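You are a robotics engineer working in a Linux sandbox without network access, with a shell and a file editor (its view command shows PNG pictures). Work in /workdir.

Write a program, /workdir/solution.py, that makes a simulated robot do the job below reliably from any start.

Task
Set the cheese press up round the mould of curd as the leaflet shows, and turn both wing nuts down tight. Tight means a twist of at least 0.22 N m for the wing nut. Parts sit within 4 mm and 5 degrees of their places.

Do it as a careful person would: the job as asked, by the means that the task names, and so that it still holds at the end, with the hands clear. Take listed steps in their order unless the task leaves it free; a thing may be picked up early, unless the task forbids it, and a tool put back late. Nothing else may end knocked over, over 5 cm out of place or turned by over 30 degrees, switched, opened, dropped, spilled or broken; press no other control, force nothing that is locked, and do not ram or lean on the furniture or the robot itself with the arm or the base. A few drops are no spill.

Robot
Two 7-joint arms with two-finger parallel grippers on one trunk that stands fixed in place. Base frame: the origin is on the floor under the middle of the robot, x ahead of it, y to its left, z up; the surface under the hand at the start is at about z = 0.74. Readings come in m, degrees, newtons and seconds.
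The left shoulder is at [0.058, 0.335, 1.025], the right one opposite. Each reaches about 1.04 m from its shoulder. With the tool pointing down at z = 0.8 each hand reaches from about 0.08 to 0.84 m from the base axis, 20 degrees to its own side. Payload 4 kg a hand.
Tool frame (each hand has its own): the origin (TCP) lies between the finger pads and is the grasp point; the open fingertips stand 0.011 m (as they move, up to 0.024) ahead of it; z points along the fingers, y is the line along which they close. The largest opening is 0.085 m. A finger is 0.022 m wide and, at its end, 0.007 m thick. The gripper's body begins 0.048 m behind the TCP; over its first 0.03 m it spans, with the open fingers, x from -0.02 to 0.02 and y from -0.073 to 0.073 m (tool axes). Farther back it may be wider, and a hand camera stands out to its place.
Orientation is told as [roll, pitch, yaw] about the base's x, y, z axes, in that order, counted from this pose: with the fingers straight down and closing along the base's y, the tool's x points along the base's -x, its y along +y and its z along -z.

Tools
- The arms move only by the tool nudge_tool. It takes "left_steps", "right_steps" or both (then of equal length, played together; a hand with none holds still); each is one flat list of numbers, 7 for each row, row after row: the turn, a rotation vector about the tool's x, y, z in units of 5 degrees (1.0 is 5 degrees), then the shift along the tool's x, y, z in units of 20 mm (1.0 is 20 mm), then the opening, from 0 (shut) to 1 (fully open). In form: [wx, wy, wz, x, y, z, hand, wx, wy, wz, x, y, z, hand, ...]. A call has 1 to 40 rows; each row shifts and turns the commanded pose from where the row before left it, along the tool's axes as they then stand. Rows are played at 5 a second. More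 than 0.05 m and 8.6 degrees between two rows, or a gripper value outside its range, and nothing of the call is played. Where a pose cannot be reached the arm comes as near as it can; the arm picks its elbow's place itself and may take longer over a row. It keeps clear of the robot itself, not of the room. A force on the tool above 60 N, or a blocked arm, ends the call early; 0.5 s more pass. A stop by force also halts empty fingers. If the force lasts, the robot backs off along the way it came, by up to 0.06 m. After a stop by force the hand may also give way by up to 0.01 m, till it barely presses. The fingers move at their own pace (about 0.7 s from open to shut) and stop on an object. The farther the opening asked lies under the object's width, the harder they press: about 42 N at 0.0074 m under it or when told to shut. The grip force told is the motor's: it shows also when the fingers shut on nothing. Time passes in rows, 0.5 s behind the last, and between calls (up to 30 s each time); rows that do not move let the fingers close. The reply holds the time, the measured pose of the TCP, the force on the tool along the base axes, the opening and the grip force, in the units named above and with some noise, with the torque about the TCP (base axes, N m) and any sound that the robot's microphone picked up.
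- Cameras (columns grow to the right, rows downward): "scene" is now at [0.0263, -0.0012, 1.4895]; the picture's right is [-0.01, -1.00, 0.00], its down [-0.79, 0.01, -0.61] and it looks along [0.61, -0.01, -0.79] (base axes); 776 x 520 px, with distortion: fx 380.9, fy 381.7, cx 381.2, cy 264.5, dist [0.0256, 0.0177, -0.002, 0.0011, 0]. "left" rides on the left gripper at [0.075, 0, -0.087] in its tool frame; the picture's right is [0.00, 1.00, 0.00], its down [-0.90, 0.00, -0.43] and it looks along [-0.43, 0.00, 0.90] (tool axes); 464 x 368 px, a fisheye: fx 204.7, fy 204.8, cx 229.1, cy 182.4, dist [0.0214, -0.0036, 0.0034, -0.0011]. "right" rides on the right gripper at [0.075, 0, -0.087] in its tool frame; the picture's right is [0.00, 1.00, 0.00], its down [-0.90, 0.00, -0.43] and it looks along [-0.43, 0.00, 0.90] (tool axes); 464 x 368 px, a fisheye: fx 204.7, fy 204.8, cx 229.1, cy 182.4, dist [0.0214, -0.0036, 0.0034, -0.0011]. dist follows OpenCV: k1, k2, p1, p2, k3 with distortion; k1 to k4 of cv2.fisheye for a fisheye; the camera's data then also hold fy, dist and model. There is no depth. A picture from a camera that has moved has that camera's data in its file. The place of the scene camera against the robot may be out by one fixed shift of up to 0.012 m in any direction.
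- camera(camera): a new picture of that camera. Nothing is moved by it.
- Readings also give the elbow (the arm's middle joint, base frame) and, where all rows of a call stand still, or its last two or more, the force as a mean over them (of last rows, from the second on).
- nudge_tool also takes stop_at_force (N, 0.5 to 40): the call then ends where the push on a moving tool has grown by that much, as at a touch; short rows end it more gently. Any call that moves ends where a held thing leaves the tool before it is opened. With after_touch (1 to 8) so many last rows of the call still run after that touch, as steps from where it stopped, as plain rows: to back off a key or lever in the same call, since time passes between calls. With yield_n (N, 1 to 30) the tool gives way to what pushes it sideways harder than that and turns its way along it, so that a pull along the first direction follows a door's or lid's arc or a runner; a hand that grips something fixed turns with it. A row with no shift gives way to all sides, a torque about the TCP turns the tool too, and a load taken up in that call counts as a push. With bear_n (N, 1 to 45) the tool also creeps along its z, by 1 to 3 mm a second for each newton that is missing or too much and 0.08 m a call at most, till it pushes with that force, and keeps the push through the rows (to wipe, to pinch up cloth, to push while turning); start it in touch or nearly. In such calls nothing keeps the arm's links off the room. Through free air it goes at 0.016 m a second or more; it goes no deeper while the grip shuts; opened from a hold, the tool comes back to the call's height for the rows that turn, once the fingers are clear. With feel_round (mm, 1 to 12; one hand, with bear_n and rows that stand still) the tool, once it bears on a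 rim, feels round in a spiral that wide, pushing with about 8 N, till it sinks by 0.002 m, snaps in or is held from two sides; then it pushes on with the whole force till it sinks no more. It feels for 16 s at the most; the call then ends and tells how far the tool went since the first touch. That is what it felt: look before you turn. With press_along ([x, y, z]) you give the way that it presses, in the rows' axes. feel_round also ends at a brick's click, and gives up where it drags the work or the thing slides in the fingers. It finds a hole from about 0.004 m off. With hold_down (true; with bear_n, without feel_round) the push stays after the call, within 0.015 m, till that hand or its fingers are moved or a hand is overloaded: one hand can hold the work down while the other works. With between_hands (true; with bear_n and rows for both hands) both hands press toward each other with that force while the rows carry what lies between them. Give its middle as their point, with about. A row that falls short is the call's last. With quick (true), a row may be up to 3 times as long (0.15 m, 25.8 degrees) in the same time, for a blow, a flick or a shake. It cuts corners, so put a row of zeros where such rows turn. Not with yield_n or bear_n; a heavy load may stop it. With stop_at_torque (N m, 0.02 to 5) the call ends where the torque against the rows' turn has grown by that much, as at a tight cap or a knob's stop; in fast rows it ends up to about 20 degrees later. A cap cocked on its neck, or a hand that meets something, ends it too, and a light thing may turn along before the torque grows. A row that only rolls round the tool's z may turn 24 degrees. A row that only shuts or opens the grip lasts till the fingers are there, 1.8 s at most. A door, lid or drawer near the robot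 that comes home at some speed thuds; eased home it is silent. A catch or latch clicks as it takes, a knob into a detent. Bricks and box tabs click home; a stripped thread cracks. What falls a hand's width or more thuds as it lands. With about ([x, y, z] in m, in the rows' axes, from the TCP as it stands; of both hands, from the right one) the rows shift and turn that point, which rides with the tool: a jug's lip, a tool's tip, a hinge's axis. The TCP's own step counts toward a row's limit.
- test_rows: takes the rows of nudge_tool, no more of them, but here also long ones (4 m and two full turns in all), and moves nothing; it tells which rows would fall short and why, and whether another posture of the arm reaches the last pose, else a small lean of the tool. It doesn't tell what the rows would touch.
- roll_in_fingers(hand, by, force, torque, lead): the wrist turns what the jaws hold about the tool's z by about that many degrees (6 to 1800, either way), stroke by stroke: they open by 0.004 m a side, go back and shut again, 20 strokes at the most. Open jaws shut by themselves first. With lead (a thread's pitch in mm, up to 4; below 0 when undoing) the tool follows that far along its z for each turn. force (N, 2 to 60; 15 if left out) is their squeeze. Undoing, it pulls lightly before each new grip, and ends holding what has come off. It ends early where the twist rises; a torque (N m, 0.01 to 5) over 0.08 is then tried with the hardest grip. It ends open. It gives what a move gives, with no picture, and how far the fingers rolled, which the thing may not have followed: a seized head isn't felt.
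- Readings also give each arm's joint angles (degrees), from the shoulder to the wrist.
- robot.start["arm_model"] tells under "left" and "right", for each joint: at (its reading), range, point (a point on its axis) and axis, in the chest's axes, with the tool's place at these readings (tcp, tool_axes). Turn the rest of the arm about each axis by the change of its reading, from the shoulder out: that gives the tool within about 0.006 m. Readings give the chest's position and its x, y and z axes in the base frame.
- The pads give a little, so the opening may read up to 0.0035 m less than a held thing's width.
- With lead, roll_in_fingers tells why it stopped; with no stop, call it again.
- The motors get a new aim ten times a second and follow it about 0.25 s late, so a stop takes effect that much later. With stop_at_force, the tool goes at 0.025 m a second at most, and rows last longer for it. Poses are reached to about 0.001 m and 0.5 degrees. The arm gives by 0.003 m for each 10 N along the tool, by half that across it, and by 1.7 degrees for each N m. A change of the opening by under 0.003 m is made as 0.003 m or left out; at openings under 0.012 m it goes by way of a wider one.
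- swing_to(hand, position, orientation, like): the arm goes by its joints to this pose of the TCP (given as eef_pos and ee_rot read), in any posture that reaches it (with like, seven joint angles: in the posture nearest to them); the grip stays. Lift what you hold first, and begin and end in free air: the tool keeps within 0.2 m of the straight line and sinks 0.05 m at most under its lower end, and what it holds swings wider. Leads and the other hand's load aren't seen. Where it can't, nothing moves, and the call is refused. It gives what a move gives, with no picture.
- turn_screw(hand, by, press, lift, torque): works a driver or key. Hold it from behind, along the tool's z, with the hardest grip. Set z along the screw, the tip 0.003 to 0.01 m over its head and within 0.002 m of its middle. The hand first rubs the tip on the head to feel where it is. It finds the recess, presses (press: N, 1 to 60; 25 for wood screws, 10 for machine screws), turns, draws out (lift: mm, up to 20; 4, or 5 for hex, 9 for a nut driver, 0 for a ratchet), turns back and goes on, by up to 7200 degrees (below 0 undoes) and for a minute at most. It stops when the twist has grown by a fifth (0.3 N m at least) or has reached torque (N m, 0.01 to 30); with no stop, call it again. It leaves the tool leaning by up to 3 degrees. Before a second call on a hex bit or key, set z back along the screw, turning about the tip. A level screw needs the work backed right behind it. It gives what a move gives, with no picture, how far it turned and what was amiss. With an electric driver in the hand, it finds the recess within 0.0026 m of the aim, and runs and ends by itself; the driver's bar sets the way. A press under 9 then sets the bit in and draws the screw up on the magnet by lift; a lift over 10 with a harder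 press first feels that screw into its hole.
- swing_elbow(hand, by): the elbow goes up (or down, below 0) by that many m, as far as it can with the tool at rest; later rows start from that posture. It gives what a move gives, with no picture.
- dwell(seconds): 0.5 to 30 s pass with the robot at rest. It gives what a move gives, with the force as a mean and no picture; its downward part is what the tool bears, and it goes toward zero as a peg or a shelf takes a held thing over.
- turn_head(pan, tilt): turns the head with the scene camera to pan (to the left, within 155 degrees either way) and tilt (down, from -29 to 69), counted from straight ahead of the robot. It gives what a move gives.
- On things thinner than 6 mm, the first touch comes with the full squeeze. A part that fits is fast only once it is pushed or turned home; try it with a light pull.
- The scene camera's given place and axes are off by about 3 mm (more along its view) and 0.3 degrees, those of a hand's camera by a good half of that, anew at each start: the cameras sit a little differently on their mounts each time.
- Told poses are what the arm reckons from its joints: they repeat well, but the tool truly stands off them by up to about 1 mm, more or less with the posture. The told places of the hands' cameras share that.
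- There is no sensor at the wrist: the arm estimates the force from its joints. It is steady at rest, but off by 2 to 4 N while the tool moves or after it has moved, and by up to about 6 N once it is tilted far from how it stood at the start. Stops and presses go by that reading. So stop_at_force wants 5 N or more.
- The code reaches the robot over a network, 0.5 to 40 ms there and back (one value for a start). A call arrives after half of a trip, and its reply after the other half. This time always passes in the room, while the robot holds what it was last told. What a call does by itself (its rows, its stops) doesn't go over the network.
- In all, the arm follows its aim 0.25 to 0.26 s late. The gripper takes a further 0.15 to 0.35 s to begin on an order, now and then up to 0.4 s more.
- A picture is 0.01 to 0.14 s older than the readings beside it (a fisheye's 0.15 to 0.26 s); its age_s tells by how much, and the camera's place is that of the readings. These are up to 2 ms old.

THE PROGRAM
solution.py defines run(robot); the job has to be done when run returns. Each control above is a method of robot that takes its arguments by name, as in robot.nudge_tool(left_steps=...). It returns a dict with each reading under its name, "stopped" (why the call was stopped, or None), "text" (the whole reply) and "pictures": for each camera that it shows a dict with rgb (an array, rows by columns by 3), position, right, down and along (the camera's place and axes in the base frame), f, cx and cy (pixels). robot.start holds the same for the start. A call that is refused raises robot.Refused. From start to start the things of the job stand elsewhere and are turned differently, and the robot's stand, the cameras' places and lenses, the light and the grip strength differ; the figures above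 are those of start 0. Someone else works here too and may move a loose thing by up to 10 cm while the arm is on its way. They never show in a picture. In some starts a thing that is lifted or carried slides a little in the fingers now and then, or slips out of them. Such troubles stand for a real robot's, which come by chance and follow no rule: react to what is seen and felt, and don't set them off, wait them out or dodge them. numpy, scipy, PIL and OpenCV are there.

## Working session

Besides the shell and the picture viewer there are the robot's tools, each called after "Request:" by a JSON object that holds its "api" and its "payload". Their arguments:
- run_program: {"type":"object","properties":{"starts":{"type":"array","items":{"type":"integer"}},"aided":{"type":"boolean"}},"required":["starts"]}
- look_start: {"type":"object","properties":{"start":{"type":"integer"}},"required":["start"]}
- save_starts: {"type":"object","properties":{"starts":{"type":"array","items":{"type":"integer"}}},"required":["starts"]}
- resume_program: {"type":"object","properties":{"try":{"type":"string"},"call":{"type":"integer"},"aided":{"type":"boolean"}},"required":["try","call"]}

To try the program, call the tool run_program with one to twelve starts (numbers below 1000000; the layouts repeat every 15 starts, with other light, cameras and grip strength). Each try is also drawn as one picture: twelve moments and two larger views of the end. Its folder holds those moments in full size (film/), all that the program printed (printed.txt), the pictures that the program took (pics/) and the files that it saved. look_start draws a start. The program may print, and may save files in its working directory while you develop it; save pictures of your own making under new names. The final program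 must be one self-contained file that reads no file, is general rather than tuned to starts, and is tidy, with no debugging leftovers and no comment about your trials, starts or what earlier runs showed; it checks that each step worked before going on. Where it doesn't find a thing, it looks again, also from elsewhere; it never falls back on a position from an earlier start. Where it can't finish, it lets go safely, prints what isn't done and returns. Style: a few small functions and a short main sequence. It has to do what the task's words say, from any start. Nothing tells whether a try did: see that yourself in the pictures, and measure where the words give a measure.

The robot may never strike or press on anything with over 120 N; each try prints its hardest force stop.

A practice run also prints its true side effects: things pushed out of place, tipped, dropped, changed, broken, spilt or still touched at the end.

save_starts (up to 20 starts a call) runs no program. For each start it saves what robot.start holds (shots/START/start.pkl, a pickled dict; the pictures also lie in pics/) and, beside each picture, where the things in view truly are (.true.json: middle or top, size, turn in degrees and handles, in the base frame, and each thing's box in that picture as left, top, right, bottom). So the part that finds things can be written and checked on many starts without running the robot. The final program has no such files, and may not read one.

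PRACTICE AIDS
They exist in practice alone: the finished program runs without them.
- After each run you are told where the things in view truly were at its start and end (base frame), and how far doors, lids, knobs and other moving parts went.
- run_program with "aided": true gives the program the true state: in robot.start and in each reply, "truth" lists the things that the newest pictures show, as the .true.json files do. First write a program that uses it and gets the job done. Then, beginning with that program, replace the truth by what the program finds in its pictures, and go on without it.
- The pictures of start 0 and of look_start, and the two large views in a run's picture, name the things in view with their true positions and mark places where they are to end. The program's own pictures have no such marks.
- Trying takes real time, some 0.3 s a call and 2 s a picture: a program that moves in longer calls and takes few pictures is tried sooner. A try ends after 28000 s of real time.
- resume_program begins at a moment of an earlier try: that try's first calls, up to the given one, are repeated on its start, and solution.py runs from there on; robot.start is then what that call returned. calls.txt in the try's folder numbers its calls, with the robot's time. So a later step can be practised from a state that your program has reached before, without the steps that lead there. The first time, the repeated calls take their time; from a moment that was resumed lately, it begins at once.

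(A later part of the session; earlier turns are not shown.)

```bash
cd /workdir; cat src/c0_outline* src/c_parts*
```

```text
# ---------------------------------------------------------------- outlines
# An outline is an array of points, each with its tangent and the way that the surface beside it faces.

def ring(radius, z, outward=0.0, upward=1.0, x=0.0):
    out = level(np.linspace(0, 360, int(20 + 1200 * radius), endpoint=False))
    return np.stack([radius * out + [x, 0, z], np.cross(UP, out), outward * out + upward * UP], 1)


def path(corners, z, step=0.001, foot=False):
    """Straight edges from corner to corner, anticlockwise."""
    rows = []
    for a, b in zip(corners, corners[1:]):
        a, b = np.array([*a, z]), np.array([*b, z])
        count = int(np.ceil(np.linalg.norm(b - a) / step))
        face = np.cross(unit(b - a), UP) - 0.15 * UP if foot else UP
        rows += [(a + (b - a) * (k + 0.5) / count, unit(b - a), face) for k in range(count)]
    return np.array(rows)


def line(start, end, face, count):
    start, end = np.array(start), np.array(end)
    return np.array([(point, unit(end - start), face) for point in np.linspace(start, end, count + 2)[1:-1]])


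def rectangle(x, y, z, step, foot=False):
    return path([(x, y), (-x, y), (-x, -y), (x, -y), (x, y)], z, step, foot)


def drum(radius, height, *rings):
    return np.vstack([ring(radius, height), ring(radius, 0, 1, -0.0015 / height), *rings])


def cup(radius, inner, height):
    """Only those edges of a thin wall that stand against something else."""
    return np.vstack([ring(radius, height, -1, 0.0015 / height), ring(inner, height, 1, 0),
                      ring(radius, 0, 1, -0.0015 / height)])


def bar(width, height):
    return np.vstack([rectangle(0.1079, width / 2, height, 0.004), rectangle(0.1079, width / 2, 0, 0.004, foot=True),
                      ring(0.0051, height, x=ROD_SPAN), ring(0.0051, height, x=-ROD_SPAN)])


def mirrored(outline, signs):
    return np.vstack([outline, outline * signs])


WING = np.array([(1.5, 8.3), (-4.5, 8.3), (-7.2, 8.3), (-5, 16), (4, 20.5), (11, 19), (11, 12.5), (1.5, 8.3)]) / 1000
LYING_NUT_OUTLINE = mirrored(np.vstack([path(WING[2:], 0.0103), path([(-0.011, 0.008), (-0.011, 0)], 0.014),
                                        path([(0.0005, 0.007), (0.0005, 0)], 0.014)]), [1, -1, 1])
WING_TOP = path([(0.0125, -0.002), (0.0195, -0.002), (0.0195, 0.002), (0.0125, 0.002)], 0.022)
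NUT_OUTLINE = np.vstack([ring(0.0077, 0.0115), ring(0.0046, 0.0115), mirrored(WING_TOP, [-1, 1, 1])])
COLLAR_OUTLINE = drum(0.0106, 0.009, ring(0.0046, 0, -1, 0.05), ring(0.0049, 0.009, 1, -0.05))
SPRING_OUTLINE = drum(0.009, 0.031, ring(0.0059, 0.031), ring(0.0059, 0.002, -1, -0.05))
DISH_OUTLINE = np.vstack([ring(0.0638, 0.020), ring(0.0606, 0.020)])
BOARD_OUTLINE = rectangle(0.1145, 0.0795, BOARD - TABLE - 0.002, 0.004)
PAD_EDGES = np.array([[(9, 43, 11.4), (-11, 43, 11.4)], [(-11, 43, 10.4), (-11, 43, -21.6)],
                      [(11, 44, 9.4), (11, 44, -22.6)], [(11, 49.6, -0.6), (11, 49.6, -22.6)],
                      [(11, 44, -26.4), (11, 49.6, -26.4)], [(11, 43, 8), (11, 49.6, 8)]]) / 1000
OPEN_PADS_OUTLINE = mirrored(np.vstack([line(*edge, -UP, 16) for edge in PAD_EDGES]), [1, -1, 1])


# ---------------------------------------------------------------- parts and plans

@dataclass(eq=False)
class Kind:
    """A sort of part. Its frame lies in the middle of its foot, x along its length."""
    name: str
    outline: np.ndarray
    radius: float
    height: float
    tint: tuple = None          # log red/green, log green/blue and log brightness, against the table; None is steel
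    count: int = 1
    length: float = 0.0         # half the length of a part that is not round
    symmetry: int = 15          # a turn by so many degrees changes nothing
    seat: float = 0.0           # the height of its foot in the finished press
    entry: float = ROD_TIP      # the height at which its foot would strike something if it came down amiss
    width: float = 0.0          # what the fingers close on
    bite: float = 0.0012        # the height of the fingertips over its foot
    gap: float = 0.020          # how much wider the fingers open
    grips: tuple = ((0, 0),)
    tilts: tuple = (25, 12, 37, 48)
    least: float = 0.38         # the least score of a true sighting


@dataclass(eq=False)
class Part:
    kind: Kind
    frame: np.ndarray
    score: float = 1.0

    @property
    def place(self):
        return self.frame[:3, 3]


BASE = Kind('press base', BOARD_OUTLINE, 0.080, 0.030, (0.26, 0.30, 0.45), length=0.115, symmetry=180, least=0.33)
ROD = Kind('rod', ring(0.0032, ROD_TIP - TABLE), 0.005, ROD_TIP - TABLE)
DISH = Kind('whey dish', DISH_OUTLINE, 0.064, 0.020, (-0.51, -0.48, -0.1),
            seat=BOARD, entry=BOARD + 0.012, width=0.003, bite=0.009, gap=0.013,
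            grips=((0, 0.0622), (0, -0.0622)), tilts=(15, 28, 40))
MOULD = Kind('cheese mould', cup(0.0482, 0.0455, 0.060), 0.048, 0.060, (0.07, 0.18, 0.6),
             seat=BOARD + 0.004, entry=BOARD + 0.020, width=0.003, bite=0.042, gap=0.016,
             grips=((0, 0.0467), (0, -0.0467)), tilts=(15, 28, 40))
DISC = Kind('pressing disc', drum(0.0442, 0.008, ring(0.0093, 0.031)), 0.044, 0.031, (0.17, 0.68, 0.5),
            seat=BOARD + 0.038, entry=BOARD + 0.064, width=0.020, bite=0.013)
BLOCK = Kind('pusher block', drum(0.0205, 0.036), 0.021, 0.036, (0.97, 0.24, -0.5),
             seat=BOARD + 0.048, entry=BOARD + 0.069, width=0.041, bite=0.012)
WOOD_BAR = Kind('wooden bar', bar(0.0336, 0.018), 0.017, 0.018, (0.32, 0.19, -0.25), length=0.108, symmetry=180,
                seat=BOARD + 0.084, width=0.034, bite=0.003, tilts=(20, 10, 30))
SPRING = Kind('spring', SPRING_OUTLINE, 0.0095, 0.032, (-0.54, 0.49, -0.85), count=2,
              seat=BOARD + 0.102, width=0.019, bite=0.012, least=0.3)
METAL_BAR = Kind('metal bar', bar(0.0273, 0.010), 0.014, 0.010, length=0.108, symmetry=180,
                 seat=BOARD + 0.134, width=0.028, tilts=(20, 10, 30, 42))
COLLAR = Kind('brass collar', COLLAR_OUTLINE, 0.0105, 0.009, (0.27, 0.7, -0.3), count=2,
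              seat=BOARD + 0.144, width=0.021)
NUT = Kind('wing nut', NUT_OUTLINE, 0.0083, 0.022, count=2, length=0.021, symmetry=180,
           seat=BOARD + 0.160, width=0.0166, bite=0.002, tilts=(20, 10, 30))
LYING_NUT = Kind('wing nut', LYING_NUT_OUTLINE, 0.021, 0.017, symmetry=360,
                 width=0.042, bite=0.0015, grips=((0.004, 0),), tilts=(-30, -38, 0, 25, 40))
ORDER = [DISH, MOULD, DISC, BLOCK, WOOD_BAR, SPRING, METAL_BAR, COLLAR, NUT]
STOOD_UP = pose([0, 0, 0.011], 0, -90) @ pose([0, 0, -0.0085])

CAMERA = [0.075, 0, -0.087]
FINGER = np.array([[0.006, 0.004, -0.005, 0.005], [-0.006, 0.004, -0.005, 0.005],
                   [0.0, 0.009, -0.025, 0.012], [0.0, 0.018, -0.050, 0.015]])
BODY = np.array([[0, 0.05, -0.068, 0.022], [0, -0.05, -0.068, 0.022], [0, 0, -0.07, 0.024], [0, 0, -0.11, 0.042],
                 [0, 0, -0.16, 0.047], [0, 0, -0.21, 0.047], [0, 0, -0.26, 0.047], [0, 0, -0.31, 0.05],
                 [0.075, 0, -0.10, 0.026], [0.05, 0.025, -0.165, 0.03], [0.05, -0.025, -0.165, 0.03]])


def hold_at(point, heading, tilt, width):
    """The tool over a point, with the fingers' lowest corner at the point's height."""
    tool, lean = tool_pose([0, 0, 0], heading, tilt), np.sin(np.radians(tilt))
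    end = apply(tool, [-0.014 * lean, 0, fingertip(width)])
    return shifted(tool, point + UP * (0.011 - 0.014 * abs(lean)) * abs(lean) - end)


def holds(kind):
    """The ways to hold a part, as tool poses in its frame; the favoured ones come first."""
    leans = [(0, tilt) for tilt in kind.tilts]
    if kind is LYING_NUT:
        leans = [(180, 60), (180, 52)] + leans + [(180, tilt) for tilt in (0, 25, 40)]
    return [(hold_at(np.array([*grip, kind.bite]), heading, tilt, kind.width), 0.4 * rank + 20 * abs(grip[0]))
            for rank, (heading, tilt) in enumerate(leans) for grip in kind.grips]


def spins(frame, step):
    return [frame @ pose(yaw=yaw) for yaw in range(0, 360, step)]


def posts(part):
    """A part as upright cylinders: rows of x, y, radius, top."""
    kind = part.kind
    end = max(kind.length - kind.radius, 0)
    return [[*apply(part.frame, [x, 0, 0])[:2], kind.radius, part.place[2] + kind.height]
            for x in np.linspace(-end, end, 1 + 2 * int(end / 0.012))]


def bulk(part):
    """Points whose hull holds a part."""
    points = part.kind.outline[:, 0]
    return apply(part.frame, np.vstack([points, points * [1, 1, 0]]))


def lookout(kind, goal, hold):
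    """The tool's pose for the last look at a part's place; for a rod, with the camera over its tip."""
    ahead, aside = apply(hold, CAMERA)[0], (0, 0)
    if kind.length > 0.05:
        aside = ROD_SPAN - ahead, kind.radius + 0.011
    elif kind.entry == ROD_TIP:
        aside = -max(ahead, kind.radius + 0.018, kind.length + 0.014), 0
    return goal @ pose([*aside, kind.entry + 0.012 - kind.seat]) @ hold


def crowding(tool, opening, obstacles):
    """How near the hand comes to the obstacles and the table (0 is well clear)."""
    finger = FINGER + [0, opening / 2, fingertip(opening), 0]
    balls = np.vstack([BODY, finger, finger * [1, -1, 1, 1]])
    centres = apply(tool, balls[:, :3])
    aside = np.linalg.norm(centres[:, None, :2] - obstacles[:, :2], axis=-1) - obstacles[:, 2]
    clear = np.hypot(np.maximum(aside, 0), np.maximum(centres[:, 2:] - obstacles[:, 3], 0)).min(1)
    clear[:len(BODY)] = np.minimum(clear, centres[:, 2] - TABLE)[:len(BODY)]
    return beyond(0.014, clear - balls[:, 3], 0.004).sum()


@dataclass
class Plan:
    """How a part is moved: the hold is the tool's pose in the part's frame."""
    cost: float
    kind: Kind
    arm: Arm
    hold: np.ndarray
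    source: np.ndarray
    goal: np.ndarray


def plan_move(arms, part, goals, obstacles):
    """Chooses the arm, the hold and the turn of the part at both ends."""
    kind = part.kind

    def easiest(arm, hold, frames, opening):
        def cost(frame):
            others = obstacles[(np.linalg.norm(obstacles[:, :2] - frame[:2, 3], axis=1) > 0.006)
                               & (obstacles[:, 3] > frame[2, 3] + 0.002)]
            before = lookout(kind, frame, hold) if frame[2, 3] > BOARD - 0.001 else shifted(frame @ hold, UP * 0.03)
            return max(crowding(tool, opening, others) + arm.best_posture(tool)[1] for tool in (frame @ hold, before))
        return min(((cost(frame), frame) for frame in frames), key=lambda c: c[0])

    plans = []
    for arm in arms:
        for hold, liking in holds(kind):
            take, source = easiest(arm, hold, spins(part.frame, kind.symmetry), kind.width + kind.gap)
            if take < min([300] + [plan.cost for plan in plans]):
                put, goal = easiest(arm, hold, goals, kind.width + 0.008)
                plans.append(Plan(liking + take + put, kind, arm, hold, source, goal))
    return min(plans, key=lambda plan: plan.cost, default=None)
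```

```bash
cd /workdir; cat src/d_view* src/e_find*
```

```text
# ---------------------------------------------------------------- pictures

class View:
    """A picture with its camera's model, corrected for the error of its mount."""

    def __init__(self, picture, tool=None, mount_error=None):
        self.picture, self.tool = picture, tool
        self.rgb = picture['rgb'].astype(np.float32)
        self.clear = np.ones(self.rgb.shape[:2], np.float32)
        self.mount(mount_error)

    def hide(self, points):
        """Leaves out the part of the picture that a convex thing covers."""
        blot(self.clear, self.project(points), 1)

    def without(self, parts):
        view = copy(self)
        view.clear = self.clear.copy()
        for part in parts:
            view.hide(bulk(part))
        return view

    def hide_hand(self, opening):
        y, z = opening / 2, fingertip(opening)
        pad = [(y + 0.001, z), (y + 0.008, z), (y + 0.014, z - 0.012), (y + 0.016, z - 0.04), (y + 0.001, z - 0.04)]
        link = [(y + 0.002, z - 0.038), (y + 0.016, z - 0.032), (y + 0.03, z - 0.045), (0.07, -0.085), (0.006, -0.085)]
        body = [(0.0, -0.05), (0.04, -0.05), (0.06, -0.1), (0.0, -0.1)]
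        for side in (1, -1):
            for half, corners in ((0.011, pad), (0.015, link), (0.018, body)):
                self.hide(apply(self.tool, [(x, side * y, z) for x in (-half, half) for y, z in corners]))
        rows, columns = np.indices(self.clear.shape)
        self.clear[np.hypot(columns - self.picture['cx'], rows - self.picture['cy']) > 1.07 * self.picture['f']] = 0

    def mount(self, error):
        left, _, right = np.linalg.svd([self.picture[axis] for axis in ('right', 'down', 'along')])
        self.axes, self.centre = left @ right, np.array(self.picture['position'])
        if error is not None:
            self.centre = self.centre + self.tool[:3, :3] @ error[:3]
            self.axes = Rotation.from_rotvec(self.tool[:3, :3] @ error[3:]).apply(self.axes)
        return self

    def project(self, points):
        p = self.picture
        x, y, z = np.moveaxis((points - self.centre) @ self.axes.T, -1, 0)
        if p['model'] == 'fisheye':
            radius = np.hypot(x, y) + 1e-12
            angle = np.arctan2(radius, z)
            scale = angle * np.polyval([*p['dist'][::-1], 1], angle ** 2) / radius
            u, v = x * scale, y * scale
        else:
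            k1, k2, p1, p2, k3 = p['dist']
            x, y = x / np.maximum(z, 1e-3), y / np.maximum(z, 1e-3)
            r2 = x * x + y * y
            scale = np.polyval([k3, k2, k1, 1], np.minimum(r2, 3))
            u = x * scale + 2 * p1 * x * y + p2 * (r2 + 2 * x * x)
            v = y * scale + 2 * p2 * x * y + p1 * (r2 + 2 * y * y)
        return np.stack([u * p['f'] + p['cx'], v * p['fy'] + p['cy']], -1) - 0.5

    @cached_property
    def edges(self):
        """The colour gradients' tensor at twice the picture's size, on a scale that ignores the exposure."""
        image = cv2.resize(np.sqrt(self.rgb + 8), None, fx=2, fy=2, interpolation=cv2.INTER_CUBIC)
        image = cv2.GaussianBlur(image / np.sqrt(np.percentile(self.rgb, 70) + 8), (0, 0), 1.2)
        gx, gy = (cv2.Sobel(image, cv2.CV_32F, *d, scale=0.25) for d in ((1, 0), (0, 1)))
        return np.stack([(gx * gx).mean(-1), (gx * gy).mean(-1), (gy * gy).mean(-1)], -1)

    def edge_strength(self, pixels, normals):
        """How sharply the picture changes along the normals, less what it does across them."""
        xx, xy, yy = np.moveaxis(sample(self.edges, 2 * pixels + 0.5), -1, 0)
        along = xx * normals[..., 0] ** 2 + 2 * xy * normals[..., 0] * normals[..., 1] + yy * normals[..., 1] ** 2
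        return np.maximum(np.sqrt(np.abs(along)) - np.sqrt(np.abs(xx + yy - along)), 0) * sample(self.clear, pixels)

    def trace(self, outline, frame):
        """The points of an outline that face the camera, and their normals in the picture."""
        points = apply(frame, outline[:, 0])
        tangents, faces = (outline[:, k] @ frame[:3, :3].T for k in (1, 2))
        shown = np.sum(faces * (self.centre - points), 1) > 0
        along = self.project(points + 1e-4 * tangents) - self.project(points)
        return outline[shown, 0], unit(along[shown, ::-1] * [1, -1])

    def match(self, outline, frame, shifts=np.zeros((1, 3))):
        """How well an outline lies on the picture's edges (0 to 1), for each of some small shifts."""
        points, normals = self.trace(outline, frame)
        pixels = self.project(apply(frame, points) + 1e-4 * np.eye(4, 3)[:, None])
        pixels = np.float32(pixels[3] + np.tensordot(shifts, (pixels[:3] - pixels[3]) / 1e-4, 1))
        strength = self.edge_strength(pixels, np.float32(normals))
        seen = np.maximum(sample(self.clear, pixels).sum(1), 0.2 * len(points))
        return np.sum(strength / (strength + 0.04), 1) / seen

    def shows(self, outline, frame):
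        """The share of an outline that is in plain view."""
        return sample(self.clear, self.project(apply(frame, outline[None, :, 0]))).mean()

    def nearest_edges(self, outline, frame, reach):
        """For the points of an outline: the edge found within reach pixels, and its weight."""
        points, normals = self.trace(outline, frame)
        pixels, steps = self.project(apply(frame, points)), np.arange(-reach, reach + 0.01, 0.125)
        strength = self.edge_strength(pixels[:, None] + steps[:, None] * normals[:, None], normals[:, None])
        peaks = np.zeros_like(strength)
        peaks[:, 1:-1] = strength[:, 1:-1] * (strength[:, 1:-1] >= np.maximum(strength[:, 2:], strength[:, :-2]))
        best = (peaks * np.exp(-(steps / reach) ** 2)).argmax(1)
        height = peaks[np.arange(len(best)), best]
        return points, normals, pixels + steps[best, None] * normals, height / (height + 0.04)


def sample(image, pixels):
    pixels = np.clip(pixels, -9, 9999).astype(np.float32)
    return cv2.remap(image, pixels[..., 0], pixels[..., 1], cv2.INTER_LINEAR)


def blot(image, points, margin):
    hull = cv2.convexHull(np.int32(np.round(points)))
    cv2.fillConvexPoly(image, hull, 0.0)
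    cv2.polylines(image, [hull], True, 0.0, 2 * margin)


def adjust(scene, doubt, start):
    """Least squares on edges. scene(x) gives a view, an outline and its frame; doubt is the usual size of each x."""
    doubt = np.array(doubt, float)
    x = np.divide(start, doubt, out=0 * doubt, where=doubt > 0)
    for reach in (2.0, 1.4, 1.0):
        view, outline, frame = scene(x * doubt)
        points, normals, edges, weights = view.nearest_edges(outline, frame, reach)

        def misfit(x):
            view, _, frame = scene(x * doubt)
            errors = weights * np.sum((view.project(apply(frame, points)) - edges) * normals, 1) / (0.2 * reach)
            return np.r_[softened(errors) / 2, 2 * softened(x / 2)]

        x = least_squares(misfit, x, max_nfev=15).x
    return x * doubt


def softened(errors):
    return np.sign(errors) * np.sqrt(np.log1p(errors ** 2))


def fit(view, outline, frame, reach, doubt, turns=((0, 0, 0),)):
    """Lays an outline on the picture: within reach of a frame along its axes, and near one of some turns of it."""
    pixel = np.linalg.norm(frame[:3, 3] - view.centre) / view.picture['f']
    grids = [np.arange(-int(far / step), int(far / step) + 1) * step for far, step in zip(reach, (pixel, pixel, 0.0015))]
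    shifts = np.stack(np.meshgrid(*grids), -1).reshape(-1, 3)
    changes = np.array([[*shift, *turn] for turn in np.radians(turns) for shift in shifts])
    matches = np.concatenate([view.match(outline, moved(frame, [0, 0, 0, *turn]), shifts @ frame[:3, :3].T)
                              for turn in np.radians(turns)])
    unlikely = np.sum(softened(changes / (np.array(doubt) + 1e-9) / 2) ** 2, 1)
    start = changes[(matches - 0.02 * unlikely).argmax()]
    frame = moved(frame, adjust(lambda x: (view, outline, moved(frame, x)), doubt, start))
    return frame, view.match(outline, frame)[0]


def fit_flat(view, part, reach, yaws=(0,)):
    """Fits a part that stands level at a known height."""
    doubt = [reach / 2, reach / 2, 0, 0, 0, np.radians(np.ptp(yaws))]
    return fit(view, part.kind.outline, part.frame, (reach, reach, 0), doubt, [(0, 0, yaw) for yaw in yaws])


def fit_held(view, kind, hold):
    """Fits a part in the fingers, where it may have slid, swung or drooped."""
    grip = apply(hold, [0, 0, 0.016])
    outline = kind.outline - [grip, [0, 0, 0], [0, 0, 0]]
    droops = (-4, -2, 0, 2, 4) if abs(grip[1]) > 0.02 else (0,)
    doubt = [0.0015, 0.0004, 0.0006, 0.03 if len(droops) > 1 else 0.006, 0.012, 0.008 * (kind.length > 0)]
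    frame, match = fit(view, outline, view.tool @ np.linalg.inv(hold) @ pose(grip), (0.008, 0.001, 0.008), doubt,
                       [(droop, swing, 0) for droop in droops for swing in (-9, -6, -3, 0, 3, 6, 9)])
    return frame @ pose(-grip), match


def mount_error_of(picture, tool):
    """How far a hand's camera sits off its told place, from where it sees the open finger pads."""
    view = View(picture, tool)
    shifts = np.mgrid[-5:5.1:0.5, -5:5.1:0.5, -7:7.1:1].reshape(3, -1).T / 1000
    rough = np.r_[-shifts[view.match(OPEN_PADS_OUTLINE, tool, shifts @ tool[:3, :3].T).argmax()], 0, 0, 0]
    return rough + adjust(lambda x: (view.mount(rough + x), OPEN_PADS_OUTLINE, tool), [0.002] * 6, np.zeros(6))


# ---------------------------------------------------------------- finding things

CELL = 0.0025
CELLS = np.stack(np.meshgrid(np.arange(0.2, 1.2, CELL), np.arange(-0.75, 0.75, CELL), [TABLE], indexing='ij'), -1)[:, :, 0]


def likeness(tint, nominal):
    """How like a nominal tint the tints are (0 to 1); they may well be paler or deeper."""
    hue, spread = np.array(nominal[:2]), 0.05 + 0.25 * np.hypot(*nominal[:2])
    depth = np.clip(tint[..., :2] @ hue / (hue @ hue), 0.75, 1.25)
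    off = (np.sum((tint[..., :2] - depth[..., None] * hue) ** 2, -1) / spread ** 2
           + ((tint[..., 2] - nominal[2]) / (0.3 + 2.2 * spread)) ** 2)
    return 1 / (1 + off ** 2)


def blurred(image, metres):
    return cv2.GaussianBlur(np.float32(image), (0, 0), metres / CELL)


def mean_under(shape, image):
    return cv2.filter2D(np.float32(image), -1, np.float32(shape / shape.sum()), borderType=cv2.BORDER_CONSTANT)


class Chart:
    """What a view shows of the table, laid out flat, in colours measured against the table's own."""

    def __init__(self, view, table):
        self.view = view
        near = np.linalg.norm(CELLS[..., :2] - view.centre[:2], axis=-1) < 1.7 * (view.centre[2] - TABLE)
        window = ndimage.find_objects(near.astype(int))[0]
        self.cells = CELLS[window]
        self.seen = np.float32(near[window] & (sample(view.clear, view.project(self.cells)) > 0.9))
        self.table_colour = np.median(self.colours(0)[(self.seen > 0) & table[window]], 0)
        self.flat = self.tint(0.005)
        self.bare = (np.linalg.norm(self.flat[..., :2], axis=-1) < 0.1) & (abs(self.flat[..., 2] + 0.3) < 0.75)

    def colours(self, height):
        return blurred(sample(self.view.rgb, self.view.project(self.cells + UP * height)), 0.0015) + 6

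    def tint(self, height):
        r, g, b = np.moveaxis(np.log(self.colours(height) / self.table_colour), -1, 0)
        return np.dstack([r - g, g - b, (r + g + b) / 3])

    def claim(self, points):
        """Leaves out the part of the table that a known thing covers."""
        rays = points - self.view.centre
        ends = self.view.centre + rays * ((TABLE + 0.005 - self.view.centre[2]) / np.minimum(rays[:, 2:], -0.02))
        blot(self.seen, (ends - self.cells[0, 0])[:, 1::-1] / CELL, 3)

    def tall_things(self, base):
        """Large bright things behind the press, such as the leaflet, as posts that rise away from their edges."""
        offset = self.cells - base[:3, 3]
        covered = ~self.bare & (self.flat[..., 2] > -0.6) & (self.seen > 0) & (offset[..., 0] > 0.08)
        depth = ndimage.distance_transform_edt(ndimage.binary_fill_holes(blurred(covered, 0.008) > 0.45)) * CELL
        depth *= ndimage.maximum_filter(depth, 25) > 0.02
        chosen = ((depth > 0) & (depth < 0.12) & (abs(offset[..., 1]) < SIDE_ROOM))[::6, ::6]
        places, depth = self.cells[::6, ::6][chosen], depth[::6, ::6][chosen]
        return np.column_stack([places[:, :2], 0.008 + 0 * depth, np.minimum(TABLE + 0.04 + 4 * depth, TABLE + 0.27)])

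    def spots(self, kind):
        """The likeliest places for a kind: its colour within its shape, and bare table all round."""
        if kind.tint:
            alike, plain = likeness(self.tint(kind.height / 2), kind.tint), self.bare
        else:
            contrast = blurred(np.hypot(*np.gradient(self.flat[..., 2])) * self.seen, 0.005)
            grey = np.linalg.norm(blurred(self.flat, 0.004)[..., :2] - 0.04, axis=-1) < 0.12
            alike, plain = grey * np.clip(contrast / 0.05 - 0.3, 0, 1), self.bare & (contrast < 0.05)
        alike, plain = alike * self.seen, np.where(self.seen, plain, 0.7)
        long = kind.length > 0.05
        radius, margin = kind.radius if long or kind.tint else 0.016, 0.012 + 0.5 * kind.height
        reach = int((np.hypot(kind.length, radius) + margin) / CELL) + 4
        x, y = np.mgrid[-reach:reach + 1, -reach:reach + 1] * CELL
        yaws, scores = np.arange(0, 180, 6 if long else 180), []
        for c, s, _ in level(yaws):
            out = (np.maximum(abs(c * x + s * y) - kind.length, abs(c * y - s * x) - radius) if long
                   else np.hypot(x, y) - radius)
            scores.append(mean_under(out < 0, alike) * mean_under(abs(out - margin) < 0.005, plain))
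        score, turn = np.max(scores, 0), np.argmax(scores, 0)
        smooth = blurred(score, kind.height / 4)
        peaks = np.argwhere((smooth == ndimage.maximum_filter(smooth, 21)) & (score > 0.15))
        found = [Part(kind, pose(self.cells[i, j], yaws[turn[i, j]]), score[i, j]) for i, j in peaks]
        return sorted(found, key=lambda part: -part.score)[:2]

    def examine(self, spot):
        """Lays the outline on a spot; the score then tells of both colour and shape."""
        tries = [(spot.kind, np.arange(-9, 10, 1.5) if spot.kind.length else [0])]
        if spot.kind is NUT:
            tries = [(NUT, range(-90, 90, 12)), (LYING_NUT, range(-180, 180, 12))]
        parts = []
        for kind, yaws in tries:
            frame, match = fit_flat(self.view, Part(kind, spot.frame), 0.009 + kind.height / 5 + kind.length / 7, yaws)
            parts.append(Part(kind, frame, match * np.sqrt(spot.score)))
        return max(parts, key=lambda part: part.score)


def find(charts, kind, expected=None):
    """The best sighting of a kind, or None. One that lies where it is expected counts for more."""
    parts = [chart.examine(spot) for chart in charts for spot in chart.spots(kind)]
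    for part in parts:
        part.score += 0.15 * bool(expected and np.linalg.norm(part.place - expected.place) < 0.015)
    return max((part for part in parts if part.score > kind.least), key=lambda part: part.score, default=None)
```

```bash
cd /workdir; cat src/f_bench* src/g_work*
```

```text
# ---------------------------------------------------------------- what is known of the table

VANTAGES = [(-0.09, 0.23), (-0.05, 0.38), (0.03, 0.12), (-0.15, 0.08)]


class Bench:
    """The press, the loose parts and whatever else stands there. Placed parts are kept in the base's frame."""

    def __init__(self, robot):
        self.robot = robot
        self.arms = [Arm(robot, 'left'), Arm(robot, 'right')]
        self.base, self.in_hand = None, None
        self.loose, self.placed, self.clutter = [], [], np.zeros((0, 4))

    def make_way(self, working=None):
        for arm in self.arms:
            if arm is not working:
                arm.park()

    def rods(self):
        return [Part(ROD, self.base @ pose([x, 0, 0])) for x in (ROD_SPAN, -ROD_SPAN)]

    def stack(self):
        return [Part(part.kind, self.base @ part.frame) for part in self.placed]

    def obstacles(self, leaving=None):
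        parts = [Part(BASE, self.base), *self.rods(), *self.stack(), *self.loose]
        corners = [[*apply(self.base, [sx * x, sy * y, 0])[:2], radius, top] for sx in (1, -1) for sy in (1, -1)
                   for x, y, radius, top in ((0.095, 0.06, 0.024, BOARD), (0.049, 0.049, 0.003, DISH.entry))]
        walls = [[x, self.base[1, 3] + side * (SIDE_ROOM + 0.1), 0.1, 2.0]
                 for x in np.arange(0.2, 1.1, 0.05) for side in (1, -1)]
        return np.vstack([*(posts(part) for part in parts if part is not leaving), corners, walls, self.clutter])

    def chart(self, view, known=()):
        middle = [0.6, 0] if self.base is None else self.base[:2, 3]
        chart = Chart(view, (abs(CELLS[..., :2] - middle) < [0.2, 0.5]).all(-1))
        for part in known:
            chart.claim(bulk(part))
        return chart

    def press(self):
        return [Part(BASE, self.base), *self.rods(), *self.stack()]

    def find_base(self, views):
        """Searches for the base; of its two like ends, keeps the one that it was known by."""
        found = find([self.chart(view) for view in views], BASE)
        if found:
            end = [0, 1, 0, 0] if self.base is None else self.base[:, 0]
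            self.base = max(spins(found.frame, 180), key=lambda frame: frame[:, 0] @ end)
        return found

    def sight_base(self, view):
        """Corrects the base's place, if enough of it is in view; gives the correction."""
        view, before = view.without(self.stack()), self.base
        if view.shows(BASE.outline, before) > 0.25:
            frame, match = fit_flat(view, Part(BASE, before), 0.007, np.arange(-3, 3.1))
            if match < 0.45:
                raise Trouble('the base is not where it was')
            self.base = frame
        return self.base @ np.linalg.inv(before)

    def survey(self, vantage):
        """Finds the base and all loose parts, with the head's camera and both hands'."""
        for arm in self.arms:
            arm.opening = OPEN
        self.make_way()
        scene = View(self.robot.camera(camera='scene')['pictures']['scene'])
        rough = self.find_base([scene])
        middle = [0.6, 0] if self.base is None else self.base[:2, 3]
        views = []
        for arm in self.arms:
            place = [middle[0] + vantage[0], middle[1] + vantage[1] * arm.side, TRAVEL + 0.02]
            arm.travel(arm.lifted(tool_pose(place, 0, 25)))
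            views.append(arm.look())
            arm.park()
        exact = self.find_base(views)
        if self.base is None:
            return
        if rough and exact:
            scene.centre = scene.centre + exact.place - rough.place
        charts = [self.chart(view, self.press()) for view in (scene, *views)]
        self.loose = []
        for kind in ORDER:
            for _ in range(kind.count - sum(part.kind is kind for part in self.placed)):
                part = find(charts, kind)
                if part:
                    self.loose.append(part)
                    for chart in charts:
                        chart.claim(bulk(part))
        self.clutter = charts[0].tall_things(self.base)

    def locate(self, kind):
        """A loose part of a kind; surveys the table from one vantage after another until there is one."""
        for vantage in [*VANTAGES, None]:
            parts = [part for part in self.loose if part.kind.name == kind.name]
            if parts:
                return max(parts, key=lambda part: part.score)
            if vantage:
                self.survey(vantage)
        raise Lost(f'no {kind.name} is to be seen')

    def find_again(self, part, kind, view):
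        """Looks for a part from close by, and notes where it is now."""
        self.loose.remove(part)
        seen = find([self.chart(view, self.press() + self.loose)], kind, part)
        if seen:
            self.loose.append(seen)
        return seen

    def seats(self, kind):
        """The frames in which a part may next be set on the press."""
        free = [x for x in ((ROD_SPAN, -ROD_SPAN) if kind.count == 2 else (0,))
                if not any(part.kind is kind and part.place[0] * x > 0 for part in self.placed)]
        return [frame for x in free
                for frame in spins(self.base @ pose([x, 0, kind.seat - TABLE]), 180 if kind.length > 0.05 else 15)]

    def plan(self, part):
        """Plans a part's way to the press. A lying nut is first stood up, or laid where that can be done."""
        obstacles = self.obstacles(part)
        if part.kind is not LYING_NUT:
            plan = plan_move(self.arms, part, self.seats(part.kind), obstacles)
        else:
            plan = plan_move(self.arms, part, [frame @ STOOD_UP for frame in spins(pose(part.place), 15)], obstacles)
            if not plan or plan.cost > 25:
                plan = plan_move(self.arms, part, self.handy_places(obstacles), obstacles)
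        if not plan or plan.cost > 300:
            self.loose.remove(part)
            raise Trouble(f'the {part.kind.name} is out of reach')
        return plan

    def handy_places(self, obstacles):
        """Free places beside the press, turned towards the nearer shoulder."""
        places = [self.base[:3, 3] + [x, y, 0] for x in (0.06, 0.0, -0.06) for y in (0.25, 0.32, -0.25, -0.32)]
        return [pose(place, azimuth_of(self.arms[int(place[1] < 0)].shoulder - place)) for place in places
                if min(np.linalg.norm(obstacles[:, :2] - place[:2], axis=1) - obstacles[:, 2]) > 0.06]


# ---------------------------------------------------------------- moving parts

SEATED = 0.0025         # a part that ends less than this above its seat is home
IN_PLACE = 0.0028


def nearest_spin(part, frame):
    return max(spins(part.frame, part.kind.symmetry), key=lambda spun: spun[:, 0] @ frame[:, 0])


def approach(bench, kind):
    """Brings a hand over a part, and follows the part if it has been moved."""
    for _ in range(5):
        part = bench.locate(kind)
        plan = bench.plan(part)
        bench.make_way(plan.arm)
        plan.arm.opening = min(OPEN, part.kind.width + part.kind.gap + 0.02)
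        plan.arm.travel(shifted(plan.source @ plan.hold @ pose([0, 0, -0.04]), UP * 0.04))
        seen = bench.find_again(part, kind, plan.arm.look())
        if seen and seen.kind is part.kind:
            source = nearest_spin(seen, plan.source)
            if np.linalg.norm(seen.place - part.place) < 0.012 and source[:, 0] @ plan.source[:, 0] > 0.98:
                plan.source = source
                return seen, plan
    raise Trouble(f'the {kind.name} is not where it was seen')


def pick_up(bench, plan, frame):
    arm, kind, tool = plan.arm, plan.kind, frame @ plan.hold
    bench.in_hand, arm.opening = plan, kind.width + kind.gap
    arm.move(shifted(tool, UP * 0.035), step=0.015)
    if arm.lower(tool[2, 3]) > 0.003:
        raise Trouble(f'something is in the way beside the {kind.name}')
    arm.grip(0)
    if not arm.has(kind):
        let_go(bench)
        raise Trouble(f'the fingers missed the {kind.name}')
    arm.rise()


def let_go(bench):
    plan, bench.in_hand = bench.in_hand, None
    plan.arm.grip(min(OPEN, max(plan.arm.width, plan.kind.width) + 0.010))
    plan.arm.rise()


def set_down(bench, frame):
    """Sets the held part on the table."""
    arm, tool = bench.in_hand.arm, frame @ bench.in_hand.hold
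    arm.travel(shifted(tool, UP * 0.03))
    arm.lower(tool[2, 3] - 0.001)
    let_go(bench)


def put_back(bench):
    """Empties the hand after trouble."""
    plan = bench.in_hand
    if plan and plan.arm.opening == 0 and plan.arm.width > 0.0015:
        set_down(bench, plan.source)
    elif plan:
        let_go(bench)


def sight(bench, plan):
    """Looks at the held part and at its place; gives the tool's pose that brings the one to the other."""
    arm, kind = plan.arm, plan.kind
    view = arm.look()
    if not arm.has(kind):
        raise Trouble(f'the {kind.name} slipped out of the fingers')
    held, _ = fit_held(view, kind, plan.hold)
    view = view.without([Part(kind, held)])
    plan.goal = bench.sight_base(view) @ plan.goal
    tool = plan.goal @ np.linalg.inv(held) @ arm.pose
    if kind.entry == ROD_TIP:
        rod = min(bench.rods(), key=lambda rod: np.linalg.norm(rod.place - view.centre))
        tip, match = fit(view, ROD.outline, rod.frame, (0.002, 0.002, 0), [0.0007, 0.0007, 0, 0, 0, 0])
        tool = shifted(tool, (tip[:3, 3] - rod.place) * (match > 0.5))
    return tool


def work_in(arm, tool, reach):
    """Lowers the held part; where it strikes, tries all round, and again at each new ledge. Tells if it is home."""
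    height, round_about = tool[2, 3] + 0.001, reach * level(np.array([0, 180, 60, 240, 120, 300]))
    short, tries = arm.lower(height), list(round_about)
    while short > SEATED and tries:
        aside = shifted(tool, tries.pop())
        arm.move(shifted(arm.aim, UP * 0.003))
        arm.settle(shifted(aside, UP * (short + 0.004)))
        before, short = short, arm.lower(height)
        if short < before - 0.004:
            tool, tries = aside, list(round_about)
    return short <= SEATED


def insert(bench, plan):
    """Brings the held part into its place and lets go of it."""
    arm, kind = plan.arm, plan.kind
    depth = kind.entry - kind.seat
    arm.travel(arm.lifted(lookout(kind, plan.goal, plan.hold)))
    tool = sight(bench, plan)
    for reach in (0.0013, 0.002, 0.001, 0.0028):
        arm.move(lookout(kind, plan.goal, np.linalg.inv(plan.goal) @ tool), step=0.015)
        tool = sight(bench, plan)
        arm.move(shifted(tool, UP * (depth + 0.012)), step=0.015)
        arm.settle(shifted(tool, UP * (depth + 0.005)))
        if work_in(arm, tool, reach) and arm.has(kind):
            return let_go(bench)
        arm.move(shifted(arm.aim, UP * (tool[2, 3] + depth + 0.012 - arm.aim[2, 3])), step=0.004)
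    raise Trouble(f'the {kind.name} does not go into its place')


def inspect(bench, plan):
    """Looks down on the part that was let go; gives its frame."""
    arm, kind = plan.arm, plan.kind
    arm.opening = OPEN
    arm.move(arm.lifted(shifted(arm.aim, (plan.goal[:3, 3] - apply(arm.aim, CAMERA)) * [1, 1, 0])))
    view = arm.look()
    frame, match = fit_flat(view, Part(kind, plan.goal), 0.008, np.arange(-6, 6.1, 1.5) if kind.length else [0])
    if match < 0.3:
        raise Trouble(f'the {kind.name} is not to be seen in its place')
    plan.goal = bench.sight_base(view.without([Part(kind, frame)])) @ plan.goal
    return frame


def mount(bench, plan):
    """Sets the held part on the press; one that is not held in place by a rod is set again if it sits askew."""
    for last in (False, False, True):
        insert(bench, plan)
        frame = inspect(bench, plan)
        if last or plan.kind.entry == ROD_TIP or np.linalg.norm((frame - plan.goal)[:2, 3]) < IN_PLACE:
            return bench.placed.append(Part(plan.kind, np.linalg.inv(bench.base) @ frame))
        plan.arm.move(plan.arm.lifted(frame @ plan.hold))
        pick_up(bench, plan, frame)


def left_nut(frame):
    """The nut that was set down in this frame of a lying nut."""
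    if frame[2, 2] > 0.5:
        return Part(LYING_NUT, frame)
    return Part(NUT, pose([*apply(frame, [0, 0, 0.0085])[:2], TABLE], azimuth_of(frame[:, 1])))


def install(bench, kind):
    """Fetches one part of a kind and sets it in its place on the press."""
    for _ in range(9):
        try:
            put_back(bench)
            part, plan = approach(bench, kind)
            pick_up(bench, plan, plan.source)
            bench.loose.remove(part)
            if part.kind is not LYING_NUT:
                return mount(bench, plan)
            set_down(bench, plan.goal)
            bench.loose.append(left_nut(plan.goal))
        except Trouble as trouble:
            print(f'Trying again: {trouble}.')
    raise Lost(f'the {kind.name} could not be set in its place')
```

```bash
cd /workdir; cat src/h_nuts* src/x_lib* src/x_debug*; nproc; ls; ls runs | tail -20
```

```text
# ---------------------------------------------------------------- turning the nuts

FORK = 0.022            # the fingers stand this far apart to drive the wings
PLAY = 39               # degrees by which the wings then lag the hand
STROKE = 180 + PLAY
TIGHT = 0.33            # N m, with room for the error of the arm's estimate
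STIFFNESS = 0.06        # N m for each degree that the hand turns on a seated nut
FREE_STROKES = 10       # the thread is free for at least so many half turns


def fork_pose(bench, nut):
    """The arm that turns a nut, and its tool's pose in the middle of a stroke."""
    middle = np.r_[apply(bench.base, [np.sign(nut.place[0]) * ROD_SPAN, 0, 0])[:2], NUT.seat + 0.008]
    choices = []
    for arm in bench.arms:
        for lean in (0, 3, 6, 8, 10, 12):
            tool = tool_pose(middle, azimuth_of(middle - arm.shoulder), lean) @ pose([0, 0, 0.009 - fingertip(FORK)])
            choices.append((arm.best_posture(tool)[1] + lean ** 2 / 4, arm, tool))
    return min(choices, key=lambda choice: choice[0])[1:]


def turned(tool, since):
    return (azimuth_of((np.linalg.inv(since) @ tool)[:, 0]) + 30) % 360 - 30


def twist(arm):
    """The twist on the nut: by how much the hand's torque drops when the fingers open."""
    arm.rest()
    loaded = arm.moment[2]
    arm.grip(FORK + 0.012)
    arm.rest()
    drop = loaded - arm.moment[2]
    arm.grip(FORK)
    return drop


def pull_tight(arm):
    """Turns on by small steps as long as the nut resists; tells whether it is tight, measured twice."""
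    felt = 0.0
    for step in range(6):
        arm.roll(np.clip((TIGHT + 0.15 - felt) / STIFFNESS, 2, 5), 2)
        felt = twist(arm)
        if felt > TIGHT and twist(arm) > TIGHT - 0.05:
            return True
        if step and felt < 0.12:
            break
    return False


def stroke(arm, start, quick):
    """Turns to the end of a stroke, or until the nut is tight, which it tells."""
    pace, limit = (15, 0.7) if quick else (3, 0.3)
    while (left := STROKE - turned(arm.aim, start)) > 1:
        if arm.roll(min(left, 40 * pace), pace, stop_at_torque=limit) and pull_tight(arm):
            return True
    return False


def turn_nut(bench, nut, quick):
    """Turns a nut quickly along its free thread, or else slowly until it is tight. Gives how far it went."""
    arm, middle = fork_pose(bench, nut)
    bench.make_way(arm)
    start = middle @ pose(yaw=-STROKE / 2)
    arm.opening = 0.055
    arm.travel(shifted(middle, UP * 0.04))
    arm.roll(azimuth_of((np.linalg.inv(start) @ bench.base @ nut.frame)[:, 0]) % 180 - STROKE / 2, 23)
    arm.settle(shifted(arm.aim, -UP * 0.03))
    if arm.lower(middle[2, 3]) > 0.003:
        raise Lost('the fingers do not get round a wing nut')
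    total = 0.0
    for count in range(FREE_STROKES if quick else 20):
        if count:
            arm.roll(-turned(arm.aim, start), 23)
            arm.settle(start)
        arm.grip(FORK)
        begun = turned(arm.aim, start)
        tight = stroke(arm, start, quick)
        total += turned(arm.aim, start) - begun - PLAY
        arm.grip(0.055)
        if tight:
            break
    nut.frame = pose(nut.place, azimuth_of((np.linalg.inv(bench.base) @ arm.pose @ pose(yaw=-PLAY))[:, 0]))
    arm.rise()
    if not quick and not tight:
        raise Lost('a wing nut does not get tight')
    return total


def tighten(bench):
    """Runs both nuts down, then tightens them in turn until neither gives."""
    nuts = [part for part in bench.placed if part.kind is NUT]
    for nut in nuts:
        turn_nut(bench, nut, quick=True)
    for turn in range(7):
        if turn_nut(bench, nuts[(turn + 1) % 2], quick=False) < 30 and turn:
            return
    raise Lost('the wing nuts keep giving')


def run(robot):
    bench = Bench(robot)
    steps = [kind for kind in ORDER for _ in range(kind.count)]
    try:
        for kind in steps:
            install(bench, kind)
        tighten(bench)
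        print('The press is set up and both wing nuts are tight.')
    except (Lost, Trouble) as failure:
        undone = [f'placing the {kind.name}' for kind in steps[len(bench.placed):]] + ['tightening the wing nuts']
        print(f'Stopped because {failure}. Not done: {", ".join(undone)}.')
    with suppress(Trouble):
        put_back(bench)
        bench.make_way()

import pickle
np.set_printoptions(precision=4, suppress=True, linewidth=170)
KINDS=[DISH,MOULD,DISC,BLOCK,WOOD_BAR,SPRING,METAL_BAR,COLLAR,NUT]
N=[0]
TN=dict(zip(KINDS+[LYING_NUT,BASE],['whey dish','cheese mould','yellow pressing disc','red pusher block','wooden pressing bar','spring','metal top bar','brass collar','wing nut','wing nut','cheese press base']))
def shot(arm,tag,cam=None,**kw):
    r=arm.robot.camera(camera=cam or arm.name); N[0]+=1
    pickle.dump(dict(pic=r['pictures'][cam or arm.name],tag=tag,tool=arm.pose,w=arm.width,side=arm.name,truth=r.get('truth'),**kw),open(f'v{N[0]:03d}_{tag}.pkl','wb'))
    return r['truth']
def say(a,tag):
    print(tag,a.name,'t',a.reply['time_s'],'p',a.pose[:3,3],'err',np.round((a.pose-a.aim)[:3,3]*1000,1),'F',a.force,'M',a.moment,'w',a.width,'j',np.round(a.joints),(a.reply['stopped'] or '')[:60])
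def to_part(t):
    k=[k for k in KINDS if TN[k]==t['name']]
    if not k: return None
    k=k[0]; c=t['centre']
    if k is NUT and t['tilt']>60: return Part(LYING_NUT,pose([c[0],c[1],t['foot_top_z'][0]],t['yaw']-90))
    return Part(k,pose([c[0],c[1],c[2]-k.height/2],t['yaw']))
def near(truth,name,c):
    L=[t for t in truth if t['name']==name.replace('lying ','')]
    if not L: print('   NOT LISTED',name); return None
    return min(L,key=lambda t:np.linalg.norm(np.array(t['centre'])-c))
def brief(t): return t and (t['name'],t['centre'],t['yaw'],t['tilt'],t['foot_top_z'])

import time
import inspect as _insp
_look=Arm.look; _fit=fit; _find=find; _install=install; _lower=Arm.lower; _twist=twist; _plan=Bench.plan; _turn=turn_nut; _read=Arm.read; _run=run; _stroke=stroke
S=dict(kind='',truth=[],bench=None,log=[],t=0)
LIMIT=2100
def log(*a): S['log'].append(f"{S['t']:.0f} "+' '.join(map(str,a))); open('log.txt','w').write('\n'.join(S['log'])+'\n')
def read(self,reply):
    S['t']=reply.get('time_s',0)
    if reply.get('truth'): S['last']=reply['truth']
    if reply.get('sound'): log('SOUND',reply['sound'])
    if reply['stopped'] and 'force on the tool changed' not in reply['stopped'] and 'torque grew' not in reply['stopped']: log('STOP',reply['stopped'][:200])
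    r=_read(self,reply)
    if S['t']>LIMIT and not S.get('out'): S['out']=1; raise Lost('DEV TIME LIMIT')
    return r
Arm.read=read
def look(self):
    self.rest(); r=self.robot.camera(camera=self.name); N[0]+=1; fr=_insp.stack()[1]; L=fr.frame.f_locals; b=S['bench']
    S['truth']=r.get('truth') or []; plan=L.get('plan')
    pickle.dump(dict(pic=r['pictures'][self.name],tool=self.pose,w=self.width,side=self.name,truth=r.get('truth'),mount=self.mount_error,base=b.base,kind=plan and plan.kind.name,
        hold=plan and plan.hold,goal=plan and plan.goal,source=plan and plan.source,placed=[(p.kind.name,p.frame) for p in b.placed],loose=[(p.kind.name,p.kind is LYING_NUT,p.frame) for p in b.loose]),open(f"v{N[0]:03d}_{S['kind']}_{fr.function}.pkl",'wb'))
    view=View(r['pictures'][self.name],self.pose,self.mount_error); view.hide_hand(self.width); return view
Arm.look=look
def vs_truth(kind,frame):
    if kind is ROD:
        B=[t for t in S['truth'] if t['name']==TN[BASE]]
        if not B: return ''
        B=pose(B[0]['centre'],B[0]['yaw']); d=min((frame[:2,3]-apply(B,[x,0,0])[:2] for x in (ROD_SPAN,-ROD_SPAN)),key=np.linalg.norm); return f'err {np.round(d*1000,1)}'
    L=[t for t in S['truth'] if t['name']==TN[kind]]
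    if not L: return ''
    c=apply(frame,[0,0,0.098 if kind is BASE else kind.height/2]); t=min(L,key=lambda t:np.linalg.norm(c-t['centre']))
    return f"err {np.round((c-t['centre'])*1000,1)} truetilt {t['tilt']}"+(f" yaw {(azimuth_of(frame[:,0])-t['yaw']+90)%180-90:.1f}" if kind.length else '')
def say_fit(who,view,kind,frame,f,m):
    log(f"   v{N[0]} {who} {kind.name} m {m:.2f} vis {view.shows(kind.outline,f):.2f} moved {np.round((f-frame)[:3,3]*1000,1)} tilt {np.degrees(np.arccos(min(1,f[2,2]))):.1f}",vs_truth(kind,f))
_flat=fit_flat; _held=fit_held
def fit(view,outline,frame,*a,**k):
    f,m=_fit(view,outline,frame,*a,**k)
    if outline is ROD.outline: say_fit('tip',view,ROD,frame,f,m)
    return f,m
def fit_flat(view,part,*a,**k):
    f,m=_flat(view,part,*a,**k); who=_insp.stack()[1].function
    if who!='examine': say_fit(who,view,part.kind,part.frame,f,m)
    return f,m
def fit_held(view,kind,hold):
    f,m=_held(view,kind,hold); say_fit('held',view,kind,view.tool@np.linalg.inv(hold),f,m); return f,m
def find(charts,kind,e=None):
    p=_find(charts,kind,e); log(f'   v{N[0]} find',kind.name,p and f"{'lying' if p.kind is LYING_NUT else ''} {p.score:.2f} {np.round(p.place[:2],3)} {vs_truth(p.kind,p.frame) if len(charts)==1 else ''}"); return p
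def plan(self,part):
    p=_plan(self,part); a=p.arm; c,d=a.coordinates(p.source@p.hold),a.coordinates(p.goal@p.hold)
    log(f"plan {p.kind.name} {a.name} cost {p.cost:.0f} from {np.round(c[:2],2)} h {c[3]:.0f} tilt {c[4]:.0f} to {np.round(d[:2],2)} h {d[3]:.0f} tilt {d[4]:.0f}"); return p
Bench.plan=plan
def lower(self,h):
    r=_lower(self,h); log(f'   lower {_insp.stack()[1].function} short {r*1000:.1f} F {self.force} w {self.width} xy {np.round(self.pose[:2,3]*1000,1)}'); return r
Arm.lower=lower
def install(bench,kind):
    S['bench']=bench; S['kind']=kind.name.split()[-1]; _install(bench,kind); log('PLACED',kind.name,np.round(bench.placed[-1].place*1000,1))
def nut_truth(arm):
    L=[t for t in S.get('last',[]) if t['name']=='wing nut']
    if not L: return ''
    t=min(L,key=lambda t:np.linalg.norm(t['centre']-arm.pose[:3,3])); return f"nut {t['centre']} {t['yaw']} hand {azimuth_of(arm.pose[:,0]):.0f}"
def twist(arm):
    w=arm.width; r=_twist(arm); log(f'   twist {r:.2f} w {w}',nut_truth(arm)); return r
def stroke(arm,start,quick):
    r=_stroke(arm,start,quick); log('   stroke',quick,r,f'{turned(arm.aim,start):.0f} F {arm.force}',nut_truth(arm)); return r
def turn_nut(bench,nut,quick):
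    a,m=fork_pose(bench,nut); log('turn',a.name,f'lean {np.degrees(np.arccos(-m[2,2])):.0f}')
    r=_turn(bench,nut,quick); log('turned',quick,round(r)); return r
_print=print
def print(*a): log(*a); S['said']=a
def run(robot):
    _run(robot); log('cpu',round(time.process_time())); _print('t',S['t'],*S['said'])
2
build.sh
cam.py
dev.py
g2.py
geo.py
lay.py
lib0.py
lib1.py
lib2.py
mont.py
o1.txt
o2.txt
pics
runs
shots
solution.py
src
start0
t1.py
t10.py
t11.py
t2.py
t3.py
t4.py
t5.py
t6.py
t7.py
t8.py
t9.py
tints.pkl
tplan.py
u1.py
u10.py
u2.py
u3.py
u4.py
u5.py
u6.py
u7.py
u8.py
u9.py
vw.py
015_start17
015_start18
015_start19
015_start20
015_start21
015_start22
015_start23
015_start24
015_start25
015_start26
016_start0
016_start1
016_start12
016_start3
017_start12
017_start2
017_start3
017_start5
017_start7
017_start9
```

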